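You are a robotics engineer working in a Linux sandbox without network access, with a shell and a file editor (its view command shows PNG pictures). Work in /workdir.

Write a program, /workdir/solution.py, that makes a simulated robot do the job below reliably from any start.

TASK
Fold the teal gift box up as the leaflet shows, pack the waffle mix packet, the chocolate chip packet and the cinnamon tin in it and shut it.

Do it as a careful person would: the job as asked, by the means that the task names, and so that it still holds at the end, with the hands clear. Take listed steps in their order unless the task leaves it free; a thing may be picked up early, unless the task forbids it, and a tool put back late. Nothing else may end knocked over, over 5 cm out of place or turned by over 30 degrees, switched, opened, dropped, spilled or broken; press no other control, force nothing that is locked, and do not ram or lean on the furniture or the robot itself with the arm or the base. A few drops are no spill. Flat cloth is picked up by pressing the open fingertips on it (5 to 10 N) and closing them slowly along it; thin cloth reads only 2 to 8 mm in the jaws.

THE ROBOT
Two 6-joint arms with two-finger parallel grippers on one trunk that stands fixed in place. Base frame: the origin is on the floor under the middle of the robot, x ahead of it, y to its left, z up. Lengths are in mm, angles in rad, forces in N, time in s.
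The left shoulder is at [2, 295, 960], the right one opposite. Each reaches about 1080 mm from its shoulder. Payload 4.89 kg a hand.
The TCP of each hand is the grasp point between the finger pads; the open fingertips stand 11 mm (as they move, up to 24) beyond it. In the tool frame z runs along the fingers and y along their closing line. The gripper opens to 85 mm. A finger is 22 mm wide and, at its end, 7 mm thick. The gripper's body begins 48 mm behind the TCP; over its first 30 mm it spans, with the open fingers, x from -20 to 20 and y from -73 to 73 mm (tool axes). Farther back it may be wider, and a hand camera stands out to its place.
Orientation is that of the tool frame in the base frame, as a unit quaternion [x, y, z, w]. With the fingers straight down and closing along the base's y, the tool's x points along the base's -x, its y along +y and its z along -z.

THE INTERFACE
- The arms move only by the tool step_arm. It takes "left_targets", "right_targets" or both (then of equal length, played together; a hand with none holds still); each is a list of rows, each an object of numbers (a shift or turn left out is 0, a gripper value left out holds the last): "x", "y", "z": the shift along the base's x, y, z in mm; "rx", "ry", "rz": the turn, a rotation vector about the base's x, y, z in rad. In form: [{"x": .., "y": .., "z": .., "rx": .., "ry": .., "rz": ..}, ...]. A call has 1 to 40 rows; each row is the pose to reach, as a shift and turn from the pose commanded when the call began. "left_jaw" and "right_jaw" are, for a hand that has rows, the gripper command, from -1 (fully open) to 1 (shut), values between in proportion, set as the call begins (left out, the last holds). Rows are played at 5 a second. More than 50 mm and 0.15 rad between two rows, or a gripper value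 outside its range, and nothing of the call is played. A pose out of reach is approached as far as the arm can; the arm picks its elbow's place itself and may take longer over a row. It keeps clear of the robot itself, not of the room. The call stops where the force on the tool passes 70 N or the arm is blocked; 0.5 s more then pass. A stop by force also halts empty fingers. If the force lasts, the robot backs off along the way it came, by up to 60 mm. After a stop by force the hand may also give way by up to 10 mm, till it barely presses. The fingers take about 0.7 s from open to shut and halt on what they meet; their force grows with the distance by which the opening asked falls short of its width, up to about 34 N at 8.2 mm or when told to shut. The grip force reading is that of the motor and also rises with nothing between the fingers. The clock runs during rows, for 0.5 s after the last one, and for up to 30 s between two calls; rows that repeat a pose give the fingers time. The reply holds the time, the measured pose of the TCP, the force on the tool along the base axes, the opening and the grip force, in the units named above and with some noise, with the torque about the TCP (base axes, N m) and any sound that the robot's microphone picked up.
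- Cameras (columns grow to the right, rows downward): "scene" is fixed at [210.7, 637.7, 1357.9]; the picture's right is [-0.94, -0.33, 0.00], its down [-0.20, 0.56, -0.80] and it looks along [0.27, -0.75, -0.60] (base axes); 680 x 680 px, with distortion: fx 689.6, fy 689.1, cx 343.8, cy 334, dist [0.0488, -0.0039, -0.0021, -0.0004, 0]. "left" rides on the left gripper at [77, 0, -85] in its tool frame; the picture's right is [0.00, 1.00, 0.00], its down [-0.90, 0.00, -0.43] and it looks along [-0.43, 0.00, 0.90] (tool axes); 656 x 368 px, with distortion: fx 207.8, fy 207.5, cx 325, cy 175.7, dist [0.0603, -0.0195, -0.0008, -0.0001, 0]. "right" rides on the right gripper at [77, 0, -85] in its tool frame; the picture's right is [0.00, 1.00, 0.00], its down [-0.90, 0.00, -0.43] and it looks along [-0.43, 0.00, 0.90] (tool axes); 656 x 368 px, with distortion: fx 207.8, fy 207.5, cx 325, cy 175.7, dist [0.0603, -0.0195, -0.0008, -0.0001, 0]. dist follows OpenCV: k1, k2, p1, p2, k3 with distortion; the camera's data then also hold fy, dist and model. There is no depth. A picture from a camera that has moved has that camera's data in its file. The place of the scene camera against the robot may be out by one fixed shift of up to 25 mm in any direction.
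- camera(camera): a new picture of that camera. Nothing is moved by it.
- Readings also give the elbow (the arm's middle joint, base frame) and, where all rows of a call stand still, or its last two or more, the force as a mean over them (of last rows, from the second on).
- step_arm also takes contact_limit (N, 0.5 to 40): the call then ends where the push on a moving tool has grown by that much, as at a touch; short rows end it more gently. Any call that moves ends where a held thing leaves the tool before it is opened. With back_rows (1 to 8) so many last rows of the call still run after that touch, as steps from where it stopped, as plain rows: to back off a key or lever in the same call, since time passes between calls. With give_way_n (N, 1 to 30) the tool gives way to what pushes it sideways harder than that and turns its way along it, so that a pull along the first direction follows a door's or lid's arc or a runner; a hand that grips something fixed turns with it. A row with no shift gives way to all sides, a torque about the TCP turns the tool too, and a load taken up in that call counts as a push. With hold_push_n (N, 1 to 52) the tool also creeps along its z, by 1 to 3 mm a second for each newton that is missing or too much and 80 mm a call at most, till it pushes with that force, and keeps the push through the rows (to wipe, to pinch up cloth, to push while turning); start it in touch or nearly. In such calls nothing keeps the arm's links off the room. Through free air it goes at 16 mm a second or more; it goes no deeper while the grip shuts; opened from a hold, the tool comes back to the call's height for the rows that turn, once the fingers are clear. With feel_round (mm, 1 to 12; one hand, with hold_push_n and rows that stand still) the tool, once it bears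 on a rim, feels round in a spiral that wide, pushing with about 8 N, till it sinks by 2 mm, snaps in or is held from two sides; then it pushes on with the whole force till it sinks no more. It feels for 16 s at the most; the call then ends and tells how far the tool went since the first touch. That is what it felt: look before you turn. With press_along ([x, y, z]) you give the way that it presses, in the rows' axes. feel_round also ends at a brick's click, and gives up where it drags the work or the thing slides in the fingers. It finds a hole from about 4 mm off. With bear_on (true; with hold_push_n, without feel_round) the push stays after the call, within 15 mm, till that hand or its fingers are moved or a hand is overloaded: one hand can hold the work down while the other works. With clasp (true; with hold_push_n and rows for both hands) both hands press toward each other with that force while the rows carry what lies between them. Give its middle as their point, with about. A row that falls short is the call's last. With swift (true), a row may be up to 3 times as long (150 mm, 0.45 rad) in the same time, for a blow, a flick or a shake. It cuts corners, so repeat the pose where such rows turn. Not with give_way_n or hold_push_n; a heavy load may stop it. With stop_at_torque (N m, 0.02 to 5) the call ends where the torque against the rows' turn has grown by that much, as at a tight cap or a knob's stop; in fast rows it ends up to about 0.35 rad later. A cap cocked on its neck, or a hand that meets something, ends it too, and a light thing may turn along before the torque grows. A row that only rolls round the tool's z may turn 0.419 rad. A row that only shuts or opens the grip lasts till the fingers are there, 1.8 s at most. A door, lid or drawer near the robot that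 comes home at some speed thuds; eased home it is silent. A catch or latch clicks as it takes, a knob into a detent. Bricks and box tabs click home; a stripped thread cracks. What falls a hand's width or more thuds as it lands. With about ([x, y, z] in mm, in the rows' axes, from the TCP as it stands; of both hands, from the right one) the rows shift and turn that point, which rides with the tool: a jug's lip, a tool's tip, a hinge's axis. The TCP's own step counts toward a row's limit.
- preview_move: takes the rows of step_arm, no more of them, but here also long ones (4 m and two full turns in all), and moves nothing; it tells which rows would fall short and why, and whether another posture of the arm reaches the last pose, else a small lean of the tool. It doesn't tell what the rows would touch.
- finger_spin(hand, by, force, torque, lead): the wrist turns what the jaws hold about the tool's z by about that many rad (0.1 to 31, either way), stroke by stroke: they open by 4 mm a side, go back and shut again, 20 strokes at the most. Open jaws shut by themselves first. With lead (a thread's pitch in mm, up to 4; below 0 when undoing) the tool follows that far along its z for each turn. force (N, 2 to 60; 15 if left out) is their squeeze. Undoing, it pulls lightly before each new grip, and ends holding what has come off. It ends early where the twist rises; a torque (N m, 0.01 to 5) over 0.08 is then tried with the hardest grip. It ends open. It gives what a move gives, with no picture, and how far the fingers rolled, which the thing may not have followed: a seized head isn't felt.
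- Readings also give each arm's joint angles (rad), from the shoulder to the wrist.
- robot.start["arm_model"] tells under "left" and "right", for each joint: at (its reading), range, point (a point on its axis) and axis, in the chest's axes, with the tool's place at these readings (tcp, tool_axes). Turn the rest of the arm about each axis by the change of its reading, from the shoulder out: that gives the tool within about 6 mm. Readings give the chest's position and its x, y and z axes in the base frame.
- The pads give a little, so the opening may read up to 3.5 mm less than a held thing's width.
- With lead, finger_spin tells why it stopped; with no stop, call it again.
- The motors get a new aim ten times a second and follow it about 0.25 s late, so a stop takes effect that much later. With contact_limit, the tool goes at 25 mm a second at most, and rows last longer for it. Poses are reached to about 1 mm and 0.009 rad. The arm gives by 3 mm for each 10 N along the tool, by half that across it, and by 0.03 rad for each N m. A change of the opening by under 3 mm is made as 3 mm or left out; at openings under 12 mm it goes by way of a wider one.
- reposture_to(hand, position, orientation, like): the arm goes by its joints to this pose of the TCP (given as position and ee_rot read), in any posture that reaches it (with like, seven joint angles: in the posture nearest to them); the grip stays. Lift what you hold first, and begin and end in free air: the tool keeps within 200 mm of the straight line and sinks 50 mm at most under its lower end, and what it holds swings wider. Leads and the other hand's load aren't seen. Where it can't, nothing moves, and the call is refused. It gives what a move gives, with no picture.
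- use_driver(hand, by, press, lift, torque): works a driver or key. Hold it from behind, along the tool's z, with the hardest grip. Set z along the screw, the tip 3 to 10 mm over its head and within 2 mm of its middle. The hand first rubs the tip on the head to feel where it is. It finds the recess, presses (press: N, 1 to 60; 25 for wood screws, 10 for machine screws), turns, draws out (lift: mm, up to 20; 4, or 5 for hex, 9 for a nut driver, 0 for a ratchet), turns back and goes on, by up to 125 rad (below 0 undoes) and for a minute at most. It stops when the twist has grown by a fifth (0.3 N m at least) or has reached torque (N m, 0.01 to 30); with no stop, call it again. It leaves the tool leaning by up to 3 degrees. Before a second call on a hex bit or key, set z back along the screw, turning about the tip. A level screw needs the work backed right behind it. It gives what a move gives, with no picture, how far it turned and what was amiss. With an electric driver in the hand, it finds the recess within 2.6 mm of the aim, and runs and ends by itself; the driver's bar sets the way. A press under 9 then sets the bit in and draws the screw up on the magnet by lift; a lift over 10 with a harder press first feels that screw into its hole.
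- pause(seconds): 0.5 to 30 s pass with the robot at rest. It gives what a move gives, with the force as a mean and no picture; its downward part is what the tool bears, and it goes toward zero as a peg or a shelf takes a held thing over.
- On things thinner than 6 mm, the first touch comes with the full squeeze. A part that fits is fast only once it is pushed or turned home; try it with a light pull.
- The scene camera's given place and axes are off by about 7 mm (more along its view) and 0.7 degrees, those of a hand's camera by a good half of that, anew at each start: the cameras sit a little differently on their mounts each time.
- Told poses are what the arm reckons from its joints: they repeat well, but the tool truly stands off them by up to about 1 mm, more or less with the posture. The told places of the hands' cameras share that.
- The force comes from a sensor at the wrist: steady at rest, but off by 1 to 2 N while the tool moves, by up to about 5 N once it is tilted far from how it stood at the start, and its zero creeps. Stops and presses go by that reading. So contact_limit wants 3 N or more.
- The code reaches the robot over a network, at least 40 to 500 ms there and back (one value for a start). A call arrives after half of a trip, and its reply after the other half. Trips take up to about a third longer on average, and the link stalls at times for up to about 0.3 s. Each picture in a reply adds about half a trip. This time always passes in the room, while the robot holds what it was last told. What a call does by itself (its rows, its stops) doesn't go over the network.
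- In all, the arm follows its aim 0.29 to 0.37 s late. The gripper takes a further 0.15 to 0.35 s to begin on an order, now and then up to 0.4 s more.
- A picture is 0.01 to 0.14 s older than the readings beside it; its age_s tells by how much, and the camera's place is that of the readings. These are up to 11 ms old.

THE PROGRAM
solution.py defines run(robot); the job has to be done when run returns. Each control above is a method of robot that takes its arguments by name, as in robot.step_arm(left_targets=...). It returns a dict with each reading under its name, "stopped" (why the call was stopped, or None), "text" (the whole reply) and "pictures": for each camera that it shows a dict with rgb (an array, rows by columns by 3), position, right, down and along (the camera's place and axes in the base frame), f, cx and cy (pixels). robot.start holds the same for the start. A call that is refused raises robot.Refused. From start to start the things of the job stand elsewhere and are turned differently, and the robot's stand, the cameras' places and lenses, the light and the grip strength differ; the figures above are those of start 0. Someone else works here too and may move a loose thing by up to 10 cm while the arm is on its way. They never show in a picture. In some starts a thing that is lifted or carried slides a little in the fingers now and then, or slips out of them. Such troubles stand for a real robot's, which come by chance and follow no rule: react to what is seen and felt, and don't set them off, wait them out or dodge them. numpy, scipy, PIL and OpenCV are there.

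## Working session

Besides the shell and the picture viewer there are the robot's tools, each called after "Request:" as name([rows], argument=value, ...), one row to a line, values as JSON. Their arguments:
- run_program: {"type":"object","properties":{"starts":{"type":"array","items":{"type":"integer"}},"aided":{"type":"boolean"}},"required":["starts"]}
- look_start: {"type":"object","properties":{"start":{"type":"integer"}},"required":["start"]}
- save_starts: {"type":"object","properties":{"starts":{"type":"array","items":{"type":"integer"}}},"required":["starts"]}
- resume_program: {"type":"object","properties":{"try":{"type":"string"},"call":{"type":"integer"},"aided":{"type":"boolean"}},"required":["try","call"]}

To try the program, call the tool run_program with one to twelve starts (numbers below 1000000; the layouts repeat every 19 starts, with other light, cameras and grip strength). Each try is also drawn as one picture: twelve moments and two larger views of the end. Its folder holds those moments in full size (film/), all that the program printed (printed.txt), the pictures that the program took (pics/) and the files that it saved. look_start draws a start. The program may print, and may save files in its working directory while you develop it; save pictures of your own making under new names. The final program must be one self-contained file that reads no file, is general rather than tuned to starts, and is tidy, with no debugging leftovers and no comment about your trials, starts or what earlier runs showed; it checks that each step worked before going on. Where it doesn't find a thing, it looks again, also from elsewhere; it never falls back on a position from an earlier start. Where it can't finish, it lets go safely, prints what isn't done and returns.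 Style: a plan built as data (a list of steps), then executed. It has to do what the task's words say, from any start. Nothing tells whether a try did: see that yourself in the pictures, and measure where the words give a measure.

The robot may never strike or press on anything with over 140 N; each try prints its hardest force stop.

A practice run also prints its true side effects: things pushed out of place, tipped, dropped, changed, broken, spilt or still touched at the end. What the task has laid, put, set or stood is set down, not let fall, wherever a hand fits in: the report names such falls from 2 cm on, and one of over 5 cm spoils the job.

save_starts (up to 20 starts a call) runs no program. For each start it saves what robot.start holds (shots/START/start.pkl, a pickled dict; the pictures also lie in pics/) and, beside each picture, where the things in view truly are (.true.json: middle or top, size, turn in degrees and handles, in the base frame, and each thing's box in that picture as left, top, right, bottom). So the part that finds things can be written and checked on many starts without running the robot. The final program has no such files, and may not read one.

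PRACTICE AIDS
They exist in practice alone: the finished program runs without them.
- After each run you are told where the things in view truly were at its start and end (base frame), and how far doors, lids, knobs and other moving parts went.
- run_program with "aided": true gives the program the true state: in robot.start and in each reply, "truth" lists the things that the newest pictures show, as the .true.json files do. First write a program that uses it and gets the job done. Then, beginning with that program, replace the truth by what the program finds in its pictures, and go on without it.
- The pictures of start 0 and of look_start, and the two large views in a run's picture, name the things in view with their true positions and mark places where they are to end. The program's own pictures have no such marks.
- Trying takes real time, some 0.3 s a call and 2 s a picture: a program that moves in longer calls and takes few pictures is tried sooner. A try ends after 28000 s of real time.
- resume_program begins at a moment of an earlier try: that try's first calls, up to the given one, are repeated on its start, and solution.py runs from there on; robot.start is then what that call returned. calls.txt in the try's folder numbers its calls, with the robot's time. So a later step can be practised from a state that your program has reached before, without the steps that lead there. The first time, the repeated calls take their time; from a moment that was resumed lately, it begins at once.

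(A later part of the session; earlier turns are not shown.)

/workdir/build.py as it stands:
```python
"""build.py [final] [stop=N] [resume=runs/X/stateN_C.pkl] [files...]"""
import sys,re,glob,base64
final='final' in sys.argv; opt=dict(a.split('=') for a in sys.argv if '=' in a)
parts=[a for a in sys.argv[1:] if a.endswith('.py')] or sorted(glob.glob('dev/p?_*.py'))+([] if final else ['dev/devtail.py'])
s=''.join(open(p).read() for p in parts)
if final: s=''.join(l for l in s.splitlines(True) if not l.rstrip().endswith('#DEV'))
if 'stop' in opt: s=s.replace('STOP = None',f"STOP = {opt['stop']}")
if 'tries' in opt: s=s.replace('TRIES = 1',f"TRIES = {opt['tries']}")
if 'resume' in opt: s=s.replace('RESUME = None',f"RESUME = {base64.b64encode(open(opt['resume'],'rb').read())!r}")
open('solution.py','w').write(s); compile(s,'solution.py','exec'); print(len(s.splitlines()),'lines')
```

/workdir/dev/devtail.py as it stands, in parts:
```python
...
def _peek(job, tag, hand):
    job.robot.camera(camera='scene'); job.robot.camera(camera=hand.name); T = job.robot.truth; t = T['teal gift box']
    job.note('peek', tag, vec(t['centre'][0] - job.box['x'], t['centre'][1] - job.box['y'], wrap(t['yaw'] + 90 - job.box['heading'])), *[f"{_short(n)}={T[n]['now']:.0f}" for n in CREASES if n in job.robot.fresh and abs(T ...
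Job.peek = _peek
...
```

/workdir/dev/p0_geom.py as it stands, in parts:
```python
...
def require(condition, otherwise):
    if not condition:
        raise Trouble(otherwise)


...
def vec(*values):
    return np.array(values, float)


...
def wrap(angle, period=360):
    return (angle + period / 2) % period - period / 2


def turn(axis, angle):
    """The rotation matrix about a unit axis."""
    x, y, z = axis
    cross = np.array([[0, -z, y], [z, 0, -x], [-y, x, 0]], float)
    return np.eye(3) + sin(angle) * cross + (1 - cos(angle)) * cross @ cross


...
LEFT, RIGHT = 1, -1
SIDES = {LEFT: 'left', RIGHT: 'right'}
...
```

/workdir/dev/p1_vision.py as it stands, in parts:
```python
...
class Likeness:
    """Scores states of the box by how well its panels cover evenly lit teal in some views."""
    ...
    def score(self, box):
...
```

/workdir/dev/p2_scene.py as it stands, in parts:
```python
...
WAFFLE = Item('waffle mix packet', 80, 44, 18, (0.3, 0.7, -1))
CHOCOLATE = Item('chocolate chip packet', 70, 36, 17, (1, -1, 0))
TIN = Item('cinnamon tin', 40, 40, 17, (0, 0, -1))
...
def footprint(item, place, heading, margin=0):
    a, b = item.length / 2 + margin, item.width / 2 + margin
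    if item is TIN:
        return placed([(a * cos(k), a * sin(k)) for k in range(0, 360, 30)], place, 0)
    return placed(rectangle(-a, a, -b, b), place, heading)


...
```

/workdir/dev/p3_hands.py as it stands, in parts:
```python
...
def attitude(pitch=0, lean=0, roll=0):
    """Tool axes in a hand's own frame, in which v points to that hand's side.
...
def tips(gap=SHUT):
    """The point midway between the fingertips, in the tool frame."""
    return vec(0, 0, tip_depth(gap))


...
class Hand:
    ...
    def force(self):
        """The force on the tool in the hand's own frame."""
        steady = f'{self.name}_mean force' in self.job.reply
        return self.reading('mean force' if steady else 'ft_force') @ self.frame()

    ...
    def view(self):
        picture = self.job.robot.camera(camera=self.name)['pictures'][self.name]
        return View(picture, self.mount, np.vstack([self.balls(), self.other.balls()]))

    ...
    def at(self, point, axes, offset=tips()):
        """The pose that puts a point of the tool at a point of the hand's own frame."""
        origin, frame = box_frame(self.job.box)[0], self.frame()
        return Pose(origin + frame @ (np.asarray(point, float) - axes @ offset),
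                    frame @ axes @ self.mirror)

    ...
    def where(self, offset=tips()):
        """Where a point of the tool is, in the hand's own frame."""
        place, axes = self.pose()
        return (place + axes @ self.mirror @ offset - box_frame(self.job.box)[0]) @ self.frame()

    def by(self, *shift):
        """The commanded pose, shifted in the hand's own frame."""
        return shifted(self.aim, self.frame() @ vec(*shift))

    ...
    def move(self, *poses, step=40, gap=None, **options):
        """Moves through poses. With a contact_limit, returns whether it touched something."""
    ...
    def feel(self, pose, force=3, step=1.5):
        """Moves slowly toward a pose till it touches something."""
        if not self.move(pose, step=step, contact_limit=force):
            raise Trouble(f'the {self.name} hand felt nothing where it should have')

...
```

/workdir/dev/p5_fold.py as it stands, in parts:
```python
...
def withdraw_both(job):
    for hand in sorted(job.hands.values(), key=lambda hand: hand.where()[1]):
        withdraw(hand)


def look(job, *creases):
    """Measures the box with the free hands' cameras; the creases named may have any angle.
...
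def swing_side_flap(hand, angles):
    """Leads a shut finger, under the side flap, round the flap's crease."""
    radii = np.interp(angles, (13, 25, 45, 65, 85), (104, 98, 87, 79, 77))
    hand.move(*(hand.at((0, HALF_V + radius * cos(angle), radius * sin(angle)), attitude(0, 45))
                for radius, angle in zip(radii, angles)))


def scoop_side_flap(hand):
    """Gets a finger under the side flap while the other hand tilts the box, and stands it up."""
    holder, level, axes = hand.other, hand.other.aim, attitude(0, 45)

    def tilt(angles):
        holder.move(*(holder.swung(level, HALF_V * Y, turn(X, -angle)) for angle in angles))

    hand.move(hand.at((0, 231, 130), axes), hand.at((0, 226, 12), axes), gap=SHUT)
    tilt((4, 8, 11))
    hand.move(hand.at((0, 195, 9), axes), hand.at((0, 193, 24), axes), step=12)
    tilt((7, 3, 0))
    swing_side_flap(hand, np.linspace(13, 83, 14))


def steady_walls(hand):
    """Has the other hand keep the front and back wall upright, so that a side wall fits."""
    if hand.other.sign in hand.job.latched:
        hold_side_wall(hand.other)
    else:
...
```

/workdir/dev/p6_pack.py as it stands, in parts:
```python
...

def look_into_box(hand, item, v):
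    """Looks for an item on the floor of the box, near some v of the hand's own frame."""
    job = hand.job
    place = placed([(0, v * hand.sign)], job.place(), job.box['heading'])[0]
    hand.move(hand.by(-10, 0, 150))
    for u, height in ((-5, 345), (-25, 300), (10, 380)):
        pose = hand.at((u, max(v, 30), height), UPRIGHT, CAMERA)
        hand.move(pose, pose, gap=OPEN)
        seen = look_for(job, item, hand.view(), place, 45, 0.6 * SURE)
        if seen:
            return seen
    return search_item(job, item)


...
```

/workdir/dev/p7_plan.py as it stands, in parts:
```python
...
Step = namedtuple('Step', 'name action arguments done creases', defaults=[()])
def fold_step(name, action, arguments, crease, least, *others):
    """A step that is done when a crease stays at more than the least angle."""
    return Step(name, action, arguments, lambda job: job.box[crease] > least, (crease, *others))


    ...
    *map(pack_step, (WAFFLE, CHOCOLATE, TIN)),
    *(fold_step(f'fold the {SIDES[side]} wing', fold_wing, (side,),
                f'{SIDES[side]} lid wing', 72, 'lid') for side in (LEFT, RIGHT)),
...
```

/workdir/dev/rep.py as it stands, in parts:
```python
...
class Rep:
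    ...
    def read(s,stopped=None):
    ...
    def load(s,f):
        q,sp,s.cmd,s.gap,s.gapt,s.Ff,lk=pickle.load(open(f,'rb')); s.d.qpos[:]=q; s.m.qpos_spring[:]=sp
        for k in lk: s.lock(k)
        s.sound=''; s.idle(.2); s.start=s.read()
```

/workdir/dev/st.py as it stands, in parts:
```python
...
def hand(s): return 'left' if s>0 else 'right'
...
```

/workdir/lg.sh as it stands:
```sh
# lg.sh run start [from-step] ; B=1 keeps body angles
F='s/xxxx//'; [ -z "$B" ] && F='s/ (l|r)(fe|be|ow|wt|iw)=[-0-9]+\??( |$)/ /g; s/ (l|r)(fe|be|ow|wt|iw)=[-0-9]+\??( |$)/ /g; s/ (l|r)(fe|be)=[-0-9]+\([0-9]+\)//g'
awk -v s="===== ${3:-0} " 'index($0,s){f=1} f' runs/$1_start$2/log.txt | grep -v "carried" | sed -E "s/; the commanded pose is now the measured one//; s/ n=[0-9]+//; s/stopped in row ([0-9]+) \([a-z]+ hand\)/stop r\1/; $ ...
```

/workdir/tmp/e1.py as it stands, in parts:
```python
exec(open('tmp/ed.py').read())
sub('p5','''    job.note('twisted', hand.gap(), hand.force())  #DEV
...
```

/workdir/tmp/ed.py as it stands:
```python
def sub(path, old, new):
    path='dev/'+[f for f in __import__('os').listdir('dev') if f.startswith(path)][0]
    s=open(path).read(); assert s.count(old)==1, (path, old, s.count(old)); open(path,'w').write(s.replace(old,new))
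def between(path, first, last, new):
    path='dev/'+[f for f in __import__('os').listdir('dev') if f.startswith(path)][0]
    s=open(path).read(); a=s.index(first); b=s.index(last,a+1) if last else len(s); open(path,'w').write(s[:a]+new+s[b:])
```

View /workdir/runs/061_start100/film.png

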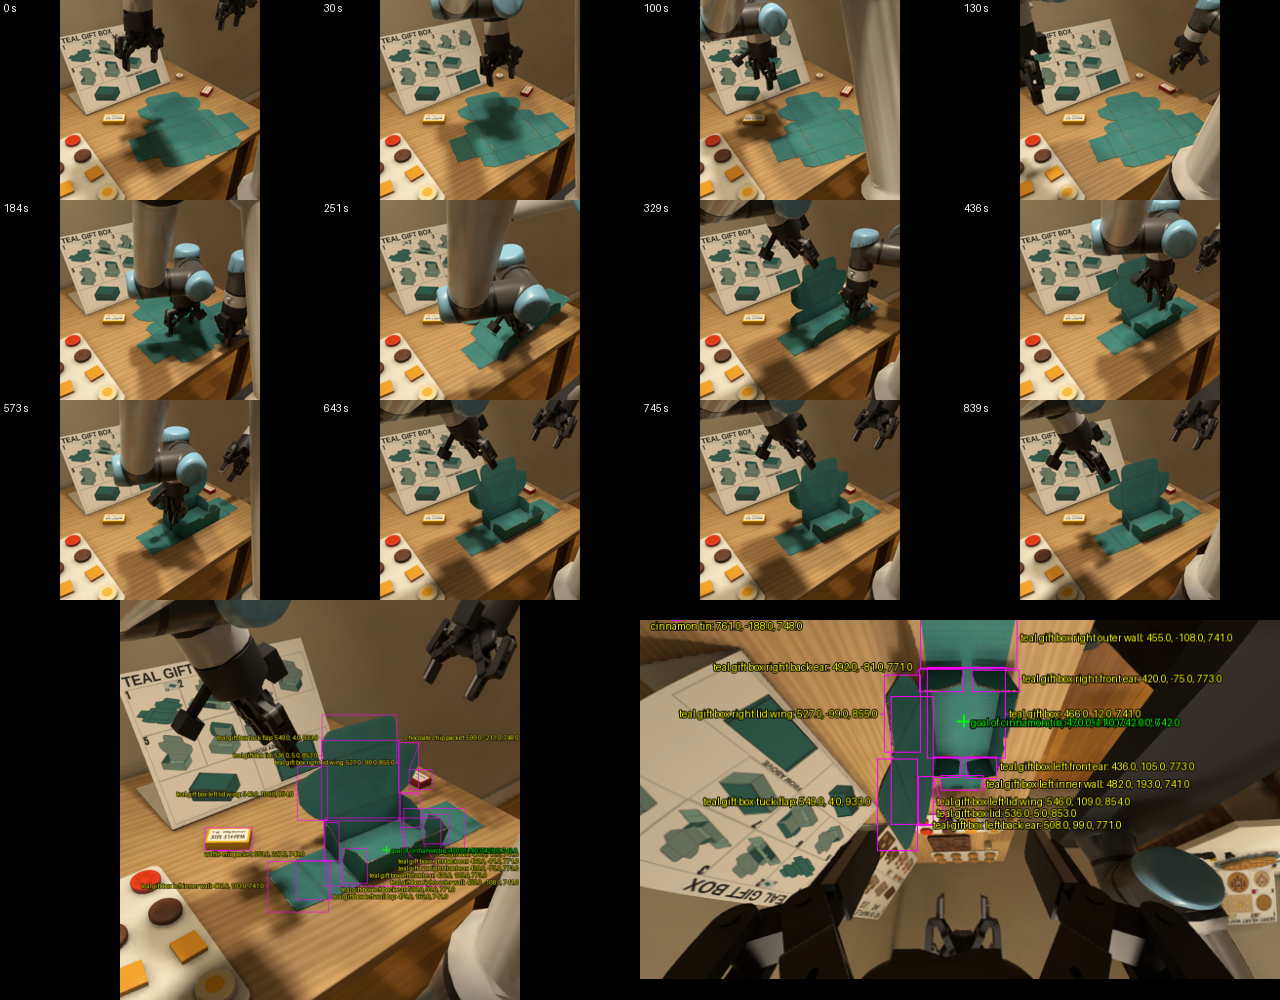

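```bash
cd /workdir; grep -hE "peek \(83|peek slid|pressed \[-" runs/061_*/log.txt runs/056_*/log.txt | grep -v ears | cut -c1-110; python3 - <<'E'
exec(open('tmp/ed.py').read())
sub('p5',"""    tilt((4, 8, 11))
    hand.move(hand.at((0, 195, 9), axes), hand.at((0, 193, 24), axes), step=12)
    tilt((7, 3, 0))
""","""    tilt((4, 8, 11))
    hand.job.peek('tilted', hand)  #DEV
    hand.move(hand.at((0, 195, 9), axes), hand.at((0, 193, 24), axes), step=12)
    hand.job.peek('under', hand)  #DEV
    tilt((7, 3, 0))
    hand.job.peek('level', hand)  #DEV
""")
s=open('dev/devtail.py').read()
s=s.replace("wrap(t['yaw'] + 90 - job.box['heading'])), *[","wrap(t['yaw'] + 90 - job.box['heading'])), 'tilt', t['tilt'], *[")
open('dev/devtail.py','w').write(s)
E
python3 build.py tries=1 stop=11 resume=runs/061_start100/state10_188.pkl
```

```text
[448] peek (83, 98, 12) [0.4 0.7 0.5] lid=79 tf=98 [-1.8  0.1  3.9]
[451] peek slid [0.4 0.7 0.5] lid=83 tf=96 lfe=90 [-0.7 -0.1  0.2]
[452] pressed [-32.9  30.5  56.7] [-1.7  1.   3.3]
[434] peek (83, 98, 12) [0.8 1.2 0.2] lid=78 tf=103 [-1.3 -0.8  5.3]
[438] peek slid [0.8 1.2 0.2] lid=82 tf=97 [ 0.3 -0.   0.2]
[439] pressed [-32.5  30.   56. ] [-1.   1.   3.7]
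[452] peek (83, 98, 12) [1.2 1.  0.4] lid=77 tf=100 [-1.1  1.7  3.2]
[456] peek slid [1.2 1.  0.4] lid=82 tf=97 [ 0.3  0.4 -0.6]
[457] pressed [-31.8  29.9  56. ] [-1.2  0.8  1.4]
[462] peek (83, 98, 12) [0.6 2.3 0.7] lid=78 tf=100 [ 0.5 -1.5  3.4]
[466] peek slid [0.6 2.3 0.7] lid=82 tf=97 [ 0.8 -0.1  0. ]
[467] pressed [-32.3  30.1  56.4] [-0.   0.8  3. ]
[476] peek (83, 98, 12) [-0.1  1.1  0.7] lid=77 tf=102 [-1.7 -1.2  5.2]
[480] peek slid [-0.1  1.1  0.7] lid=82 tf=97 [ 0.8 -0.8  0.4]
[481] pressed [-32.3  29.6  55.8] [-0.7 -1.7  3.6]
[454] peek (83, 98, 12) [0.8 0.5 0. ] lid=77 tf=103 [-1.9 -0.9  3.7]
[457] peek slid [0.8 0.5 0. ] lid=82 tf=97 lfe=90 [-0.9 -0.3 -0.4]
[458] pressed [-31.5  29.5  56.4] [-1.   0.4  3. ]
[452] peek (83, 98, 12) [0.5 0.9 0.4] lid=78 tf=99 [-0.6 -0.6  4.5]
[457] peek slid [-17.5   6.9  12.4] lid=78 tf=99 [1.3 0.6 6. ]
[458] pressed [-30.5  30.6  71.4] [-0.9  0.2  3.7]
[476] peek slid [-1.2 -0.5  0.8] lid=86 tf=94 [-0.1 -0.2  1.3]
[477] pressed [-35.3  29.4  56.5] [-0.7 -0.2  4.2]
[473] peek (83, 98, 12) [-0.2  1.   0.7] lid=78 tf=103 [-1.1  0.2  2.4]
[477] peek slid [-0.2  1.   0.7] lid=83 tf=96 [-0.1 -0.1 -0.4]
[478] pressed [-31.6  30.1  56.9] [-0.9  0.7  1.5]
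[496] peek (83, 98, 12) [-0.6  0.7  0.8] lid=77 tf=106 rwt=86 [-0.9  1.8  4.4]
[500] peek slid [-0.6  0.7  0.8] lid=83 tf=96 lfe=90 rwt=86 [ 0.9  1.  -0.6]
[501] pressed [-32.7  29.8  56.9] [-0.1  0.4  2.4]
[477] peek (83, 98, 12) [-1.1  1.   0.6] lid=77 tf=107 [-0.2  0.2  6.4]
[481] peek slid [-1.1  1.   0.6] lid=83 tf=96 [0.6 0.3 1.5]
[482] pressed [-32.9  29.7  57. ] [-0.7 -0.8  3.9]
[411] peek (83, 98, 12) [-1.1  1.7  0.3] lid=82 tf=100 [-2.5 -1.7  2.4]
[415] peek slid [-1.1  1.7  0.3] lid=83 tf=96 [ 0.6 -0.4  0. ]
[416] pressed [-31.2  30.1  56.6] [-0.2  1.1  4.3]
[418] peek (83, 98, 12) [-1.   0.8  0.5] lid=77 tf=104 riw=95 [-0.8 -2.4  5.2]
[422] peek slid [-1.   0.8  0.5] lid=82 tf=96 lfe=90 riw=95 [ 0.3 -0.5  0.7]
[423] pressed [-32.   30.   56.5] [-0.6  0.4  4. ]
[446] peek (83, 98, 12) [-0.1  2.2  0.3] lid=74 tf=106 rwt=86 riw=94 [-1.1  2.2  5. ]
[450] peek slid [-0.1  2.2  0.3] lid=82 tf=97 rwt=86 [0.1 0.3 0.2]
[451] pressed [-31.9  30.5  56.1] [-0.7  1.7  2.7]
[439] peek (83, 98, 12) [0.1 0.2 0.4] lid=77 tf=102 lwt=87 [-0.4 -0.4  4. ]
[443] peek slid [0.1 0.2 0.4] lid=82 tf=96 lwt=87 [0.5 0.6 0.7]
[444] pressed [-30.8  29.6  55.6] [ 1.6 -0.8  9.6]
[452] peek (83, 98, 12) [0.8 1.8 0.4] lid=76 tf=106 llw=94 [-0.8  0.9  5.2]
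[456] peek slid [0.8 1.8 0.4] lid=82 tf=97 llw=92 [ 0.6 -0.6 -0.2]
[457] pressed [-31.9  30.1  56.6] [-0.3  0.5  2.5]
2126 lines
```

Request:
resume_program(try="061_start100", call=188, aided=true)

```text
start 100: the program ran to its end; ended at 533 s after 69 calls; force stops 0; side effects: gift left inner is still touched; picture: runs/062_start100/film.png
truly, at the start (base frame, mm): teal gift box middle [428.0, 49.0, 741.0], turned -105.0 degrees; waffle mix packet middle [653.0, 227.0, 749.0], turned 54.0 degrees; teal gift box inside top [431.0, 48.0, 742.0], turned -105.0 degrees; chocolate chip packet middle [585.0, -194.0, 748.0], turned -66.0 degrees; cinnamon tin middle [761.0, -188.0, 748.0], turned 133.0 degrees; teal gift box left back ear middle [537.0, 137.0, 741.0], turned to 0.0 degrees (shut 90.0, open 0.0); teal gift box left wall top middle [467.0, 196.0, 741.0], turned to 0.0 degrees (shut 90.0, open 0.0); teal gift box left outer wall middle [459.0, 165.0, 741.0], turned to -0.0 degrees (shut 90.0, open 0.0); teal gift box left inner wall middle [475.0, 225.0, 741.0], turned to 0.0 degrees (shut 90.0, open 0.0); teal gift box left lid wing middle [619.0, 106.0, 741.0], turned to 0.0 degrees (shut 90.0, open 0.0); teal gift box back wall middle [510.0, 27.0, 741.0], turned to -0.0 degrees (shut 90.0, open 0.0); teal gift box left front ear middle [376.0, 180.0, 741.0], turned to -0.0 degrees (shut 90.0, open 0.0); teal gift box lid middle [591.0, 6.0, 741.0], turned to -0.0 degrees (shut 90.0, open 0.0); sausage patty middle [548.0, 391.0, 753.0], turned -87.0 degrees; teal gift box right lid wing middle [565.0, -95.0, 741.0], turned to 0.0 degrees (shut 90.0, open 0.0); cheese square middle [464.0, 390.0, 751.0], turned -87.0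 degrees
truly, at the end (base frame, mm): teal gift box middle [477.0, -1.0, 741.0], turned -90.0 degrees; waffle mix packet middle [653.0, 227.0, 749.0], turned 54.0 degrees; teal gift box inside top [481.0, 0.0, 742.0], turned -90.0 degrees; chocolate chip packet middle [599.0, -211.0, 748.0], turned 180.0 degrees; cinnamon tin middle [761.0, -188.0, 748.0], turned 133.0 degrees; teal gift box left inner wall middle [476.0, 182.0, 741.0], turned to 0.4 degrees (shut 90.0, open 0.0); teal gift box left wall top middle [476.0, 151.0, 741.0], turned to -0.3 degrees (shut 90.0, open 0.0); teal gift box left outer wall middle [476.0, 119.0, 741.0], turned to -0.0 degrees (shut 90.0, open 0.0); teal gift box left back ear middle [511.0, 90.0, 771.0], turned to 85.2 degrees (shut 90.0, open 0.0); teal gift box left front ear middle [438.0, 90.0, 773.0], turned to 84.6 degrees (shut 90.0, open 0.0); teal gift box left lid wing middle [547.0, 104.0, 855.0], turned to 0.1 degrees (shut 90.0, open 0.0); teal gift box tuck flap middle [560.0, 0.0, 933.0], turned to -0.1 degrees (shut 90.0, open 0.0); teal gift box right lid wing middle [548.0, -104.0, 855.0], turned to 0.0 degrees (shut 90.0, open 0.0); teal gift box back wall middle [536.0, 0.0, 770.0], turned to 84.1 degrees (shut 90.0, open 0.0); teal gift box front wall middle [415.0, -1.0, 769.0], turned to 77.6 degrees (shut 90.0, open 0.0); cheese square middle [464.0, 390.0, 751.0], turned -87.0 degrees
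truly, parts that move: teal gift box left back ear turns from 90 (shut) to 0 (open) degrees: 0 at the start, -20.9 to 163.8 on the way, 85.2 at the end; teal gift box left wall top turns from 90 (shut) to 0 (open) degrees: 0 at the start, -0.3 to 4.2 on the way, -0.3 at the end; teal gift box left outer wall turns from 90 (shut) to 0 (open) degrees: -0 at the start, -10.1 to 6.2 on the way, -0 at the end; teal gift box left inner wall turns from 90 (shut) to 0 (open) degrees: 0 at the start, -0.1 to 6 on the way, 0.4 at the end; teal gift box left lid wing turns from 90 (shut) to 0 (open) degrees: 0 at the start, 0 to 1 on the way, 0.1 at the end; teal gift box back wall turns from 90 (shut) to 0 (open) degrees: -0 at the start, -0 to 113.4 on the way, 84.1 at the end; teal gift box left front ear turns from 90 (shut) to 0 (open) degrees: -0 at the start, -18 to 162.7 on the way, 84.6 at the end; teal gift box lid turns from 90 (shut) to 0 (open) degrees: -0 at the start, -39.2 to 49.7 on the way, -3.3 at the end
fold and lock the right wall: the check afterwards failed
```

```bash
cd /workdir; B=1 W=220 sh lg.sh 062 100 10; ls runs/062_start100/pics | head -20
```

```text
[189] ===== 10 fold and lock the right wall t 412 real 2
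[194] peek tilted [0.2 5.2 0.3] tilt 2 [3.6 2.2 0.6]
[197] peek under [0.2 5.2 0.3] tilt 2 [4. 1.2 0.8]
[198] # left [-54.5 49.7 29.1] F [-1.2 4.5 11.9]
[200] peek level [ 1.2 -1.8 -0.7] tilt 0 [3.6 1.5 0.7]
[209] LOOK left right [478.7 -0.4 0.3] err [ 0.7 -0.4 0.3] 0.81 fw=78? bw=77? lfe=86 lbe=87 rfe=86 rbe=87 row=41(1)
[212] pinched front wall 2.1 35.7 [0.3 0.1 0.5]
[221] ears pressed [ 0.2 88.2 48.6]
[249] home 0 [28.8 88.9 8.9] [ 6.9 3.6 55.5]
[257] LOOK right [477.2 -1.6 0.1] err [ 0.2 -0.6 0.1] 0.94 fw=78 bw=85 lid=-4? lfe=86 lbe=87 rfe=86? rbe=87? row=8? rwt=36? riw=72?
[257] TROUBLE the check afterwards failed require:22
223_scene.json
223_scene.png
224_scene.json
224_scene.png
228_scene.json
228_scene.png
229_right.json
229_right.png
231_scene.json
231_scene.png
232_right.json
232_right.png
234_scene.json
234_scene.png
235_right.json
235_right.png
243_left.json
243_left.png
244_right.json
244_right.png
```

```bash
cd /workdir; python3 - <<'E'
import cv2,numpy as np
d='runs/062_start100/pics/'
a=[cv2.resize(cv2.imread(d+f'{n}_scene.png')[180:560,220:620],(520,494)) for n in(224,228,231)]
b=[cv2.resize(cv2.imread(d+f'{n}_right.png'),(520,292)) for n in(229,232,235)]
cv2.imwrite('tmp/m.png',np.vstack([np.hstack(a),np.hstack(b)]))
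E
B=1 W=200 sh lg.sh 061 100 4 | head -24; grep -h "pinched front" runs/061_*/log.txt | awk '{print $5,$6}' | tr '\n' ';'
```

```text
[93] ===== 4 raise the back wall t 224 real 374
[98] LOOK left right [448.4 20.2 0.2] err [0.4 0.2 0.2] 0.90 fw=77 lfe=-1(-7) rfe=-2(-7)
[101] pinched front wall 2.1 35.4 [-0.2 -0.5 0.9]
[120] lid held at 90.8 [3.4 2.1 5.4]
[122] swept 3.2 [ 3.7 -0.3 5.9]
[130] LOOK right [419.8 17.9 -0.1] err [ 0.8 -2.1 -0.1] 0.81 fw=77 bw=82 lid=3? lfe=-1(-7) lbe=-0(-7) rfe=-3?
[131] # left stop r3: the held thing left the tool [ -0. 179.2 76. ] F [ 0.1 -0.1 0.1]
[136] LOOK left right [420. 19.4 -0.2] err [ 1. -0.6 -0.2] 0.83 fw=77? bw=81? lid=5(1) lfe=-2(-7) lbe=-1(-7) rfe=-5 rbe=-2(-7)
[139] pinched front wall 2.1 34.9 [0. 0.8 0.9]
[143] LOOK left [475.7 2.1 0.4] err [1.7 1.1 0.4] 0.85 fw=90 bw=80 lid=4(1) lfe=-3(-7) rfe=-5 rbe=-2(-7)
[144] ===== 5 bring the box between the hands t 324 real 562
[147] LOOK left [475.6 2.4 0.4] err [1.6 1.4 0.4] 0.89 fw=90 bw=80 lid=4(1) lfe=-4 lbe=-3? rfe=-5 rbe=-2(-7)
[148] ===== 6 fold the left back ear in t 328 real 571
[155] LOOK left [475.4 3.9 0.7] err [ 0.4 0.9 -0.3] 0.91 fw=84 bw=75 lfe=-6 lbe=87 rfe=-5 rbe=-2(-7)
[156] ===== 7 fold the left front ear in t 346 real 614
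[163] LOOK left [476. 4.8 0.8] err [ 1. 0.8 -0.2] 0.91 fw=84 bw=76 lfe=86 lbe=87 rfe=-5 rbe=-2(-7)
[164] ===== 8 fold the right back ear in t 363 real 656
[169] LOOK left right [475.7 4.1 0.8] err [ 0.7 0.1 -0.2] 0.93 fw=77? bw=75? lfe=86 lbe=87 rfe=-7 rbe=-4(-7)
[172] pinched front wall 2.1 35.6 [-0.1 -0.8 0.8]
[179] LOOK right [476.1 2.9 0.7] err [ 0.1 -1.1 -0.3] 0.98 fw=84 bw=77 lfe=86 lbe=87 rfe=-7 rbe=87
[180] ===== 9 fold the right front ear in t 394 real 712
[187] LOOK right [476.8 1.8 0.7] err [ 0.8 -1.2 -0.3] 0.98 fw=84 bw=77 lfe=86 lbe=87 rfe=87 rbe=87
[188] ===== 10 fold and lock the right wall t 411 real 752
[202] LOOK left right [478.7 0.2 0.4] err [ 0.7 0.2 -0.6] 0.81 fw=78? bw=76? lfe=86 lbe=87 rfe=86 rbe=87 row=41(1)
2.1 35.4;2.1 34.9;2.1 35.6;2.1 35.7;2.1 35.9;2.1 35.7;2.1 35.4;2.0 30.6;2.0 30.4;2.0 30.5;2.0 31.0;2.1 39.1;2.1 38.5;2.1 38.3;2.1 38.7;2.0 35.7;2.0 35.9;2.0 35.7;2.0 35.5;2.0 23.7;2.0 24.3;2.0 24.0;2.0 23.7;1.9 17.8;1.9 17.9;1.9 17.8;1.9 17.4;1.9 26.5;1.9 26.3;1.9 27.2;1.9 26.3;2.0 23.8;2.0 23.7;2.0 23.9;2.0 23.3;2.0 32.6;2.0 32.5;2.0 32.4;2.0 32.6;
```

View /workdir/tmp/m.png

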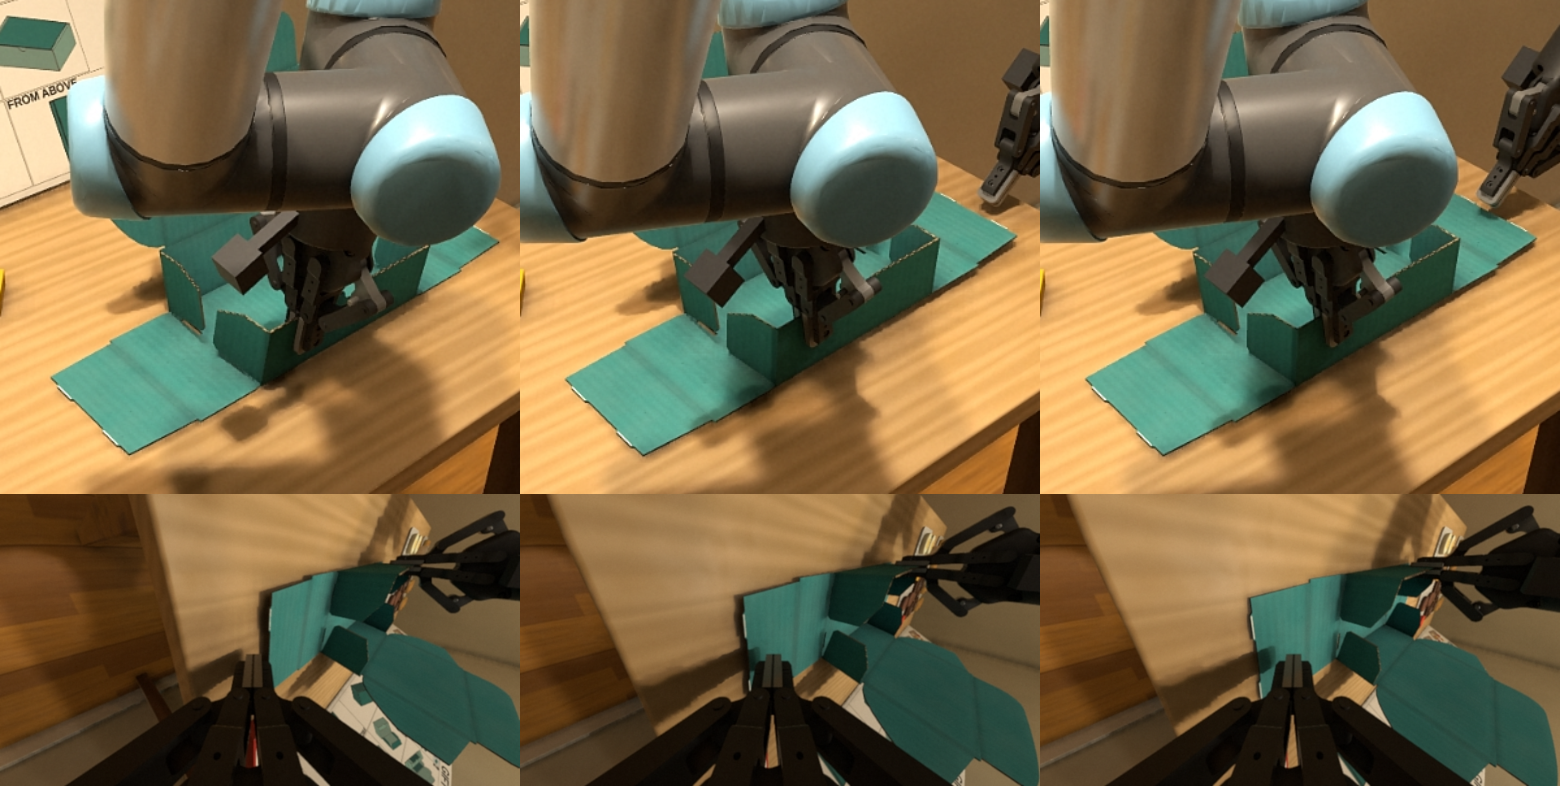

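```bash
cd /workdir; for s in 95 96 97 99 101 103 111 113; do echo "-- $s"; grep -B1 " packed" runs/061_start$s/log.txt | grep -v '^--' | sed -E 's/.*err/   err/; s/ (mix|chip) packet//' | paste - - | cut -c1-120; done; W=200 sh lg.sh 061 97 15 | head -16; ls runs/061_start97/pics | tail -32 | grep png | tr '\n' ' '
```

```text
-- 95
   err [-0.4  1.1] 0 tilt 0	[358] packed waffle [ 4.5 51. ] 0.5
   err [ 1.1 -1.3] 0 tilt 0	[386] packed chocolate [  2.  -56.6] 0.5
   err [0.5 0.5] 74 tilt 0	[410] packed cinnamon tin [ 0.5 -3. ] 1.1
-- 96
   err [-1.8  0.6] -1 tilt 0	[337] packed waffle [ 5.  52.6] 0.4
   err [-0.   0.9] 1 tilt 0	[365] packed chocolate [  4. -55.] 0.5
   err [0.2 2.9] 28 tilt 0	[389] packed cinnamon tin [ 0.  -1.5] 0.8
-- 97
   err [-1.2  1. ] 0 tilt 0	[335] packed waffle [ 5.4 53.2] 0.5
   err [-0.6 -0.7] 0 tilt 0	[363] packed chocolate [  5.  -55.9] 0.4
   err [-0.9 -0.3] -35 tilt 0	[387] packed cinnamon tin [ 0.5 -4.5] 1.1
-- 99
   err [0.2 1.4] -1 tilt 0	[319] packed waffle [ 5.9 52.3] 0.5
   err [-0.7 -0.6] -1 tilt 0	[383] packed chocolate [  3.6 -56.4] 0.4
   err [-0.3  0.4] 65 tilt 0	[407] packed cinnamon tin [ 0.5 -3.5] 1.0
-- 101
   err [-1.6  0.4] 4 tilt 0	[331] packed waffle [ 7.5 52. ] 0.5
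   err [-0.4  1.1] 0 tilt 0	[359] packed chocolate [  3. -55.] 0.5
   err [-0.1  2.9] 11 tilt 0	[383] packed cinnamon tin [ 0.5 -1. ] 1.2
-- 103
   err [-1.5  1.8] 1 tilt 0	[316] packed waffle [ 5.  52.5] 0.4
   err [0.1 0.1] 0 tilt 0	[344] packed chocolate [  0.5 -56. ] 0.4
   err [1.1 1.2] 32 tilt 0	[368] packed cinnamon tin [ 0.5 -3. ] 1.1
-- 111
   err [-2.2  0.5] -2 tilt 0	[335] packed waffle [ 4.  51.2] 0.4
   err [-1.5 -0.9] 2 tilt 0	[363] packed chocolate [  1.  -55.5] 0.4
   err [-1.   1.9] 63 tilt 0	[387] packed cinnamon tin [-0.1 -2. ] 0.8
-- 113
   err [-1.1  0.7] -2 tilt 0	[345] packed waffle [ 7.  52.3] 0.5
   err [-1.1 -2.1] 0 tilt 0	[373] packed chocolate [  2.6 -56.9] 0.4
   err [-1.   0.4] 84 tilt 0	[397] packed cinnamon tin [ 0.5 -4. ] 0.7
[388] ===== 15 fold the left wing t 802 real 1287
[391] LOOK left right [479.8 0.2 -0.9] err [-0.2 0.2 0.1] 0.91 fw=90? bw=90? lid=-5 lwt=88 row=86(90) 
[396] pinched lid 2.0 23.8 [-1.2 -0.6 -0.2]
[403] LOOK left [479.5 -1. -1.2] err [-0.5 -1. -0.2] 0.99 fw=90 bw=90 lwt=88 llw=89(92) row=86(90) 
[404] ===== 16 fold the right wing t 840 real 1364
[409] LOOK left right [479.6 -0.2 -0.9] err [-0.4 -0.2 0.1] 0.92 fw=90? bw=90? lwt=88 llw=90 row=86(90) 
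[414] pinched lid 2.0 23.4 [-0.6 -0.1 1.1]
[421] LOOK right [481.7 1.2 -1. ] err [-0.3 1.2 -0. ] 0.99 fw=90 bw=90 lwt=88 llw=90 rwt=87 rlw=90(94)
[422] ===== 17 fold the tuck flap t 882 real 1454
[428] pinched lid 2.0 23.4 [-0.3 0.1 0.2]
[435] LOOK left [482.5 -0.9 -1.4] err [-0.5 -0.9 -0.4] 0.99 fw=90 bw=89 lid=-2 tf=55 lwt=88 llw=90 row=87(90) rlw=90(94)
[436] ===== 18 shut the lid t 909 real 1531
[443] peek (54, 109, 32) [0.5 0.9 0.4] lid=54 tf=105 [-2.6 -0.7 4.7]
[446] peek (70, 109, 32) [0.5 0.9 0.4] lid=68 tf=108 [-2.1 -0.4 1.9]
[449] peek (76, 105, 24) [0.5 0.9 0.4] lid=72 tf=105 [-1.9 -1.5 4.1]
[452] peek (83, 98, 12) [0.5 0.9 0.4] lid=78 tf=99 [-0.6 -0.6 4.5]
486_scene.png 487_left.png 489_scene.png 490_left.png 494_scene.png 495_left.png 503_left.png 505_right.png 506_scene.png 513_scene.png 514_left.png 518_left.png 519_scene.png 523_left.png 524_right.png 525_scene.png 
```

```bash
cd /workdir; python3 - <<'E'
import cv2,numpy as np,json
d='runs/061_start97/pics/'
a=[cv2.resize(cv2.imread(d+f'{n}.png')[150:560,130:640],(640,514)) for n in('489_scene','494_scene')]
b=[cv2.resize(cv2.imread(d+f'{n}.png'),(640,360)) for n in('490_left','495_left')]
c=[cv2.resize(cv2.imread(d+f'{n}.png')[20:260,160:500],(640,450)) for n in('503_left','505_right')]
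cv2.imwrite('tmp/m.png',np.vstack([np.hstack(a),np.hstack(b),np.hstack(c)]))
import pickle
T=pickle.load(open('runs/061_start97/look467.pkl','rb'))['truth']
for k,t in T.items():
    if 'now' in t or 'packet' in k or 'tin' in k or k=='teal gift box': print(k,t['centre'],t.get('now'),t.get('tilt'),t.get('yaw'))
E
```

```text
back wall [520.0, 16.0, 770.0] 91.0 None None
tuck flap [412.0, -4.0, 793.0] 99.0 None None
right lid wing [475.0, -74.0, 788.0] 93.5 None None
left outer wall [448.0, 96.0, 770.0] 89.6 None None
right outer wall [482.0, -83.0, 770.0] 89.5 None None
right wall top [481.0, -81.0, 799.0] 85.7 None None
chocolate chip packet [480.0, -52.0, 750.0] None 0 14.0
cinnamon tin [466.0, 1.0, 750.0] None 0 -134.0
teal gift box [465.0, 6.0, 741.0] None 0 -79.0
front wall [410.0, -4.0, 770.0] 89.5 None None
left wall top [449.0, 93.0, 799.0] 87.9 None None
left inner wall [449.0, 91.0, 771.0] 92.1 None None
lid [466.0, 6.0, 809.0] 78.4 None None
waffle mix packet [460.0, 60.0, 751.0] None 0 -175.0
left lid wing [445.0, 86.0, 788.0] 92.0 None None
```

View /workdir/tmp/m.png

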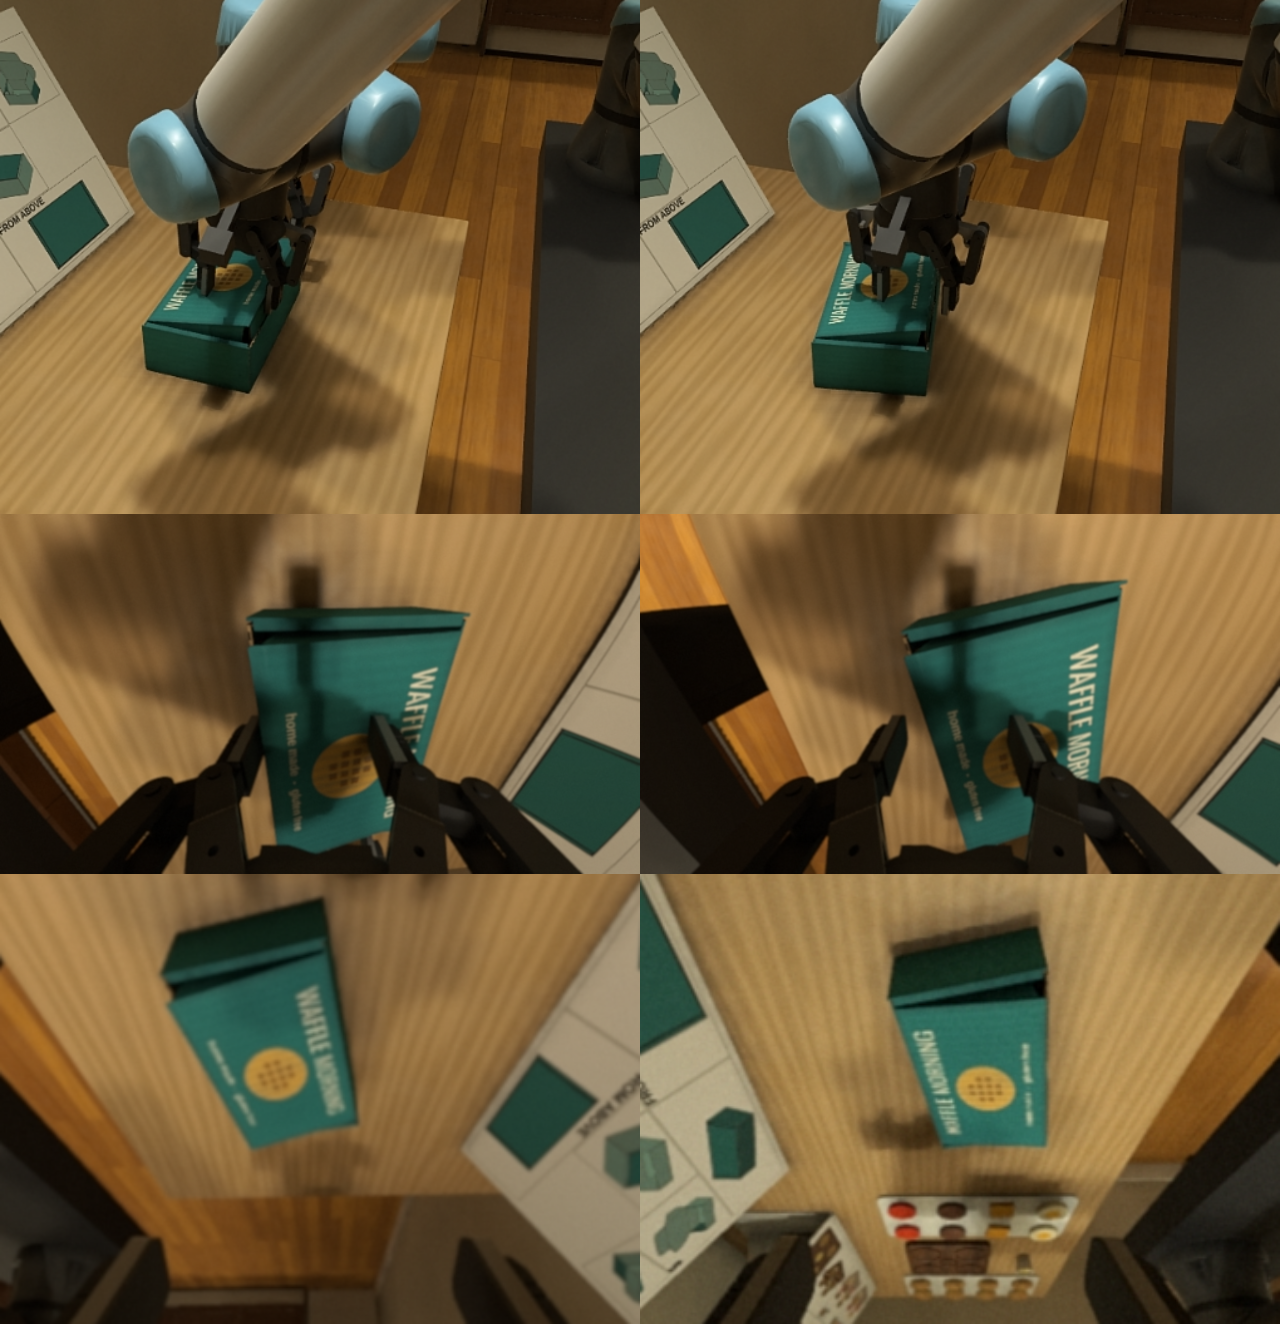

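```bash
cd /workdir; cat > tmp/ext.py <<'E'
import sys,re; exec(open('dev/tv.py').read())
for d in sys.argv[1:]:
    try: n15=int(glob.glob(d+'/state15_*.pkl')[0].split('_')[-1][:-4]); n18=int(sorted(glob.glob(d+'/state18_*.pkl'))[0].split('_')[-1][:-4])
    except IndexError: continue
    fs=sorted((int(re.findall(r'look(\d+)',f)[0]),f) for f in glob.glob(d+'/look*.pkl')); out=[]
    for n,f in ([x for x in fs if x[0]>n15][0],[x for x in fs if x[0]<n18][-1]):
        D=pickle.load(open(f,'rb')); T=D['truth']; b=D['box']; s=''
        t=T.get('teal gift box'); o,h=(vec(*t['centre'][:2]),t['yaw']+90) if t else (vec(b['x'],b['y']),b['heading'])
        for it in (WAFFLE,CHOCOLATE,TIN):
            if it.name in T:
                P=(footprint(it,vec(*T[it.name]['centre'][:2]),T[it.name]['yaw'])-o)@turn(Z,h)[:2,:2]
                s+=f" {it.name[0:2]} u{P[:,0].min():4.0f}..{P[:,0].max():3.0f} v{P[:,1].min():4.0f}..{P[:,1].max():3.0f}"
        out.append(s+' w '+' '.join(f"{T[k]['now']:.0f}" for k in('left lid wing','right lid wing') if k in T))
    print(d[5:],out[1])
E
python3 tmp/ext.py runs/056_* runs/061_*; grep -h "gripped" runs/061_start97/log.txt; python3 -c "
import json,glob
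t=json.load(open(glob.glob('shots/3/pics/*scene.true.json')[0])); t=t.get('things',t) if isinstance(t,dict) else t
print([(x['name'],x.get('size'),x.get('centre',x.get('top'))) for x in t if 'packet' in x['name'] or 'tin' in x['name'] or 'inside' in x['name']])"
```

```text
056_start60  wa u -41.. 40 v  30.. 76 ch u -36.. 36 v -75..-37 ci u -18.. 22 v -26.. 14 w 95 93
056_start67  wa u -39.. 42 v  32.. 77 ch u -32.. 38 v -76..-38 ci u -20.. 20 v -23.. 17 w 91 92
056_start68  wa u -39.. 43 v  31.. 77 ch u -31.. 41 v -78..-38 ci u -18.. 22 v -24.. 16 w 90 91
056_start70  wa u -41.. 39 v  31.. 77 ch u -34.. 38 v -78..-38 ci u -18.. 22 v -24.. 16 w 93 90
056_start71  wa u -39.. 43 v  31.. 79 ch u -38.. 34 v -77..-39 ci u -22.. 18 v -24.. 16 w 92 94
056_start72  wa u -36.. 50 v  26.. 82 ch u -35.. 37 v -78..-38 ci u -19.. 21 v -24.. 16 w 91 92
056_start74  wa u -34.. 50 v  25.. 79 ch u -33.. 37 v -72..-36 ci u -21.. 19 v -25.. 15 w 94 92
061_start101  wa u -32.. 50 v  30.. 78 ch u -33.. 37 v -77..-39 ci u -20.. 20 v -24.. 16 w 92 91
061_start103  wa u -36.. 46 v  31.. 79 ch u -38.. 32 v -78..-42 ci u -22.. 18 v -24.. 16 w 90 91
061_start111  wa u -36.. 46 v  29.. 77 ch u -34.. 36 v -77..-39 ci u -20.. 20 v -24.. 16 w 92 91
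061_start113  wa u -34.. 49 v  28.. 77 ch u -33.. 39 v -78..-38 ci u -18.. 22 v -25.. 15 w 95 92
061_start95  wa u -38.. 44 v  30.. 78 ch u -38.. 34 v -79..-41 ci u -22.. 18 v -25.. 15 w 94 91
061_start96  wa u -36.. 48 v  30.. 80 ch u -33.. 39 v -80..-38 ci u -21.. 19 v -24.. 16 w 92 92
061_start97  wa u -37.. 47 v  28.. 80 ch u -32.. 40 v -80..-40 ci u -20.. 20 v -25.. 15 w 92 94
061_start99  wa u -36.. 46 v  29.. 77 ch u -33.. 37 v -76..-40 ci u -20.. 20 v -25.. 15 w 91 93
[39] gripped waffle mix packet left 20 43.6 11.0
[56] gripped chocolate chip packet right 42 36.0 16.8
[318] gripped waffle mix packet left 0 43.6 11.1
[346] gripped chocolate chip packet right -90 36.0 17.6
[374] gripped cinnamon tin right -30 40.4 17.4
[('waffle mix packet', [80.0, 44.0, 18.0], [588.0, 343.0, 749.0]), ('teal gift box inside', [142.0, 86.0], [402.0, 124.0, 742.0]), ('chocolate chip packet', [70.0, 36.0, 17.0], [475.0, -152.0, 748.0]), ('cinnamon tin', [40.0, 40.0, 17.0], [585.0, -186.0, 748.0])]
```

```bash
cd /workdir
python3 - <<'E'
exec(open('tmp/ed.py').read())
sub('p5',"""    hand.job.peek('tilted', hand)  #DEV
""","")
sub('p5',"""    hand.job.peek('under', hand)  #DEV
""","")
sub('p5',"""    hand.job.peek('level', hand)  #DEV
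    swing_side_flap(hand, np.linspace(13, 83, 14))
""","""    swing_side_flap(hand, np.linspace(13, 83, 14))
    likeness = Likeness([hand.view()], hand.job.box)
    flat, up = (likeness.score({**hand.job.box, f'{hand.name} outer wall': angle})
                for angle in (0, 83))
    hand.job.note('flap scores', flat, up)  #DEV
    require(up > flat, 'the finger missed the side flap')
""")
sub('p6','''def look_into_box(hand, item, v):''','''def draw_in(hand, item, v, goal):
    """Presses lightly on an item, and draws it across the floor of the box."""
    def fingers(v, z):
        return hand.at((2, v, z), attitude(-4, 0, -90), tips(26))

    hand.move(*(fingers(v, z) for z in (130, 50, item.height + 10)), gap=26)
    hand.feel(fingers(v, item.height - 6))
    hand.job.note('on top', hand.where(tips(26)), hand.force())  #DEV
    hand.move(hand.by(0, 0, -1), hand.by(0, goal - v, -1), hand.by(0, goal - v, -1), step=2)
    hand.job.note('drawn', hand.where(tips(26)), hand.force())  #DEV
    hand.move(hand.by(0, 0, 5), hand.by(0, 0, 110))


def close_up(job):
    withdraw_both(job)
    look(job)
    hand = job.hands[LEFT]
    for item, v, goal in ((WAFFLE, 53, 41), (CHOCOLATE, -57, -45)):
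        draw_in(hand, item, v, goal)
    withdraw_both(job)
    look(job)


def look_into_box(hand, item, v):''')
sub('p7',"""    *(fold_step(f'fold the {SIDES[side]} wing'""","""    Step('close the items up', close_up, (), lambda job: True),
    *(fold_step(f'fold the {SIDES[side]} wing'""")
E
cat > tmp/ext2.py <<'E'
import sys,re; exec(open('dev/tv.py').read())
for d in sys.argv[1:]:
    for n,f in sorted((int(re.findall(r'look(\d+)',f)[0]),f) for f in glob.glob(d+'/look*.pkl')):
        D=pickle.load(open(f,'rb')); T=D['truth']; b=D['box']; s=''
        t=T.get('teal gift box'); o,h=(vec(*t['centre'][:2]),t['yaw']+90) if t else (vec(b['x'],b['y']),b['heading'])
        for it in (WAFFLE,CHOCOLATE,TIN):
            if it.name in T:
                P=(footprint(it,vec(*T[it.name]['centre'][:2]),T[it.name]['yaw'])-o)@turn(Z,h)[:2,:2]
                s+=f" {it.name[0:2]} u{P[:,0].min():4.0f}..{P[:,0].max():3.0f} v{P[:,1].min():4.0f}..{P[:,1].max():3.0f}"
        print(n,o,h,s)
E
python3 build.py tries=1 stop=16 resume=runs/061_start97/state15_388.pkl
```

```text
2152 lines
```

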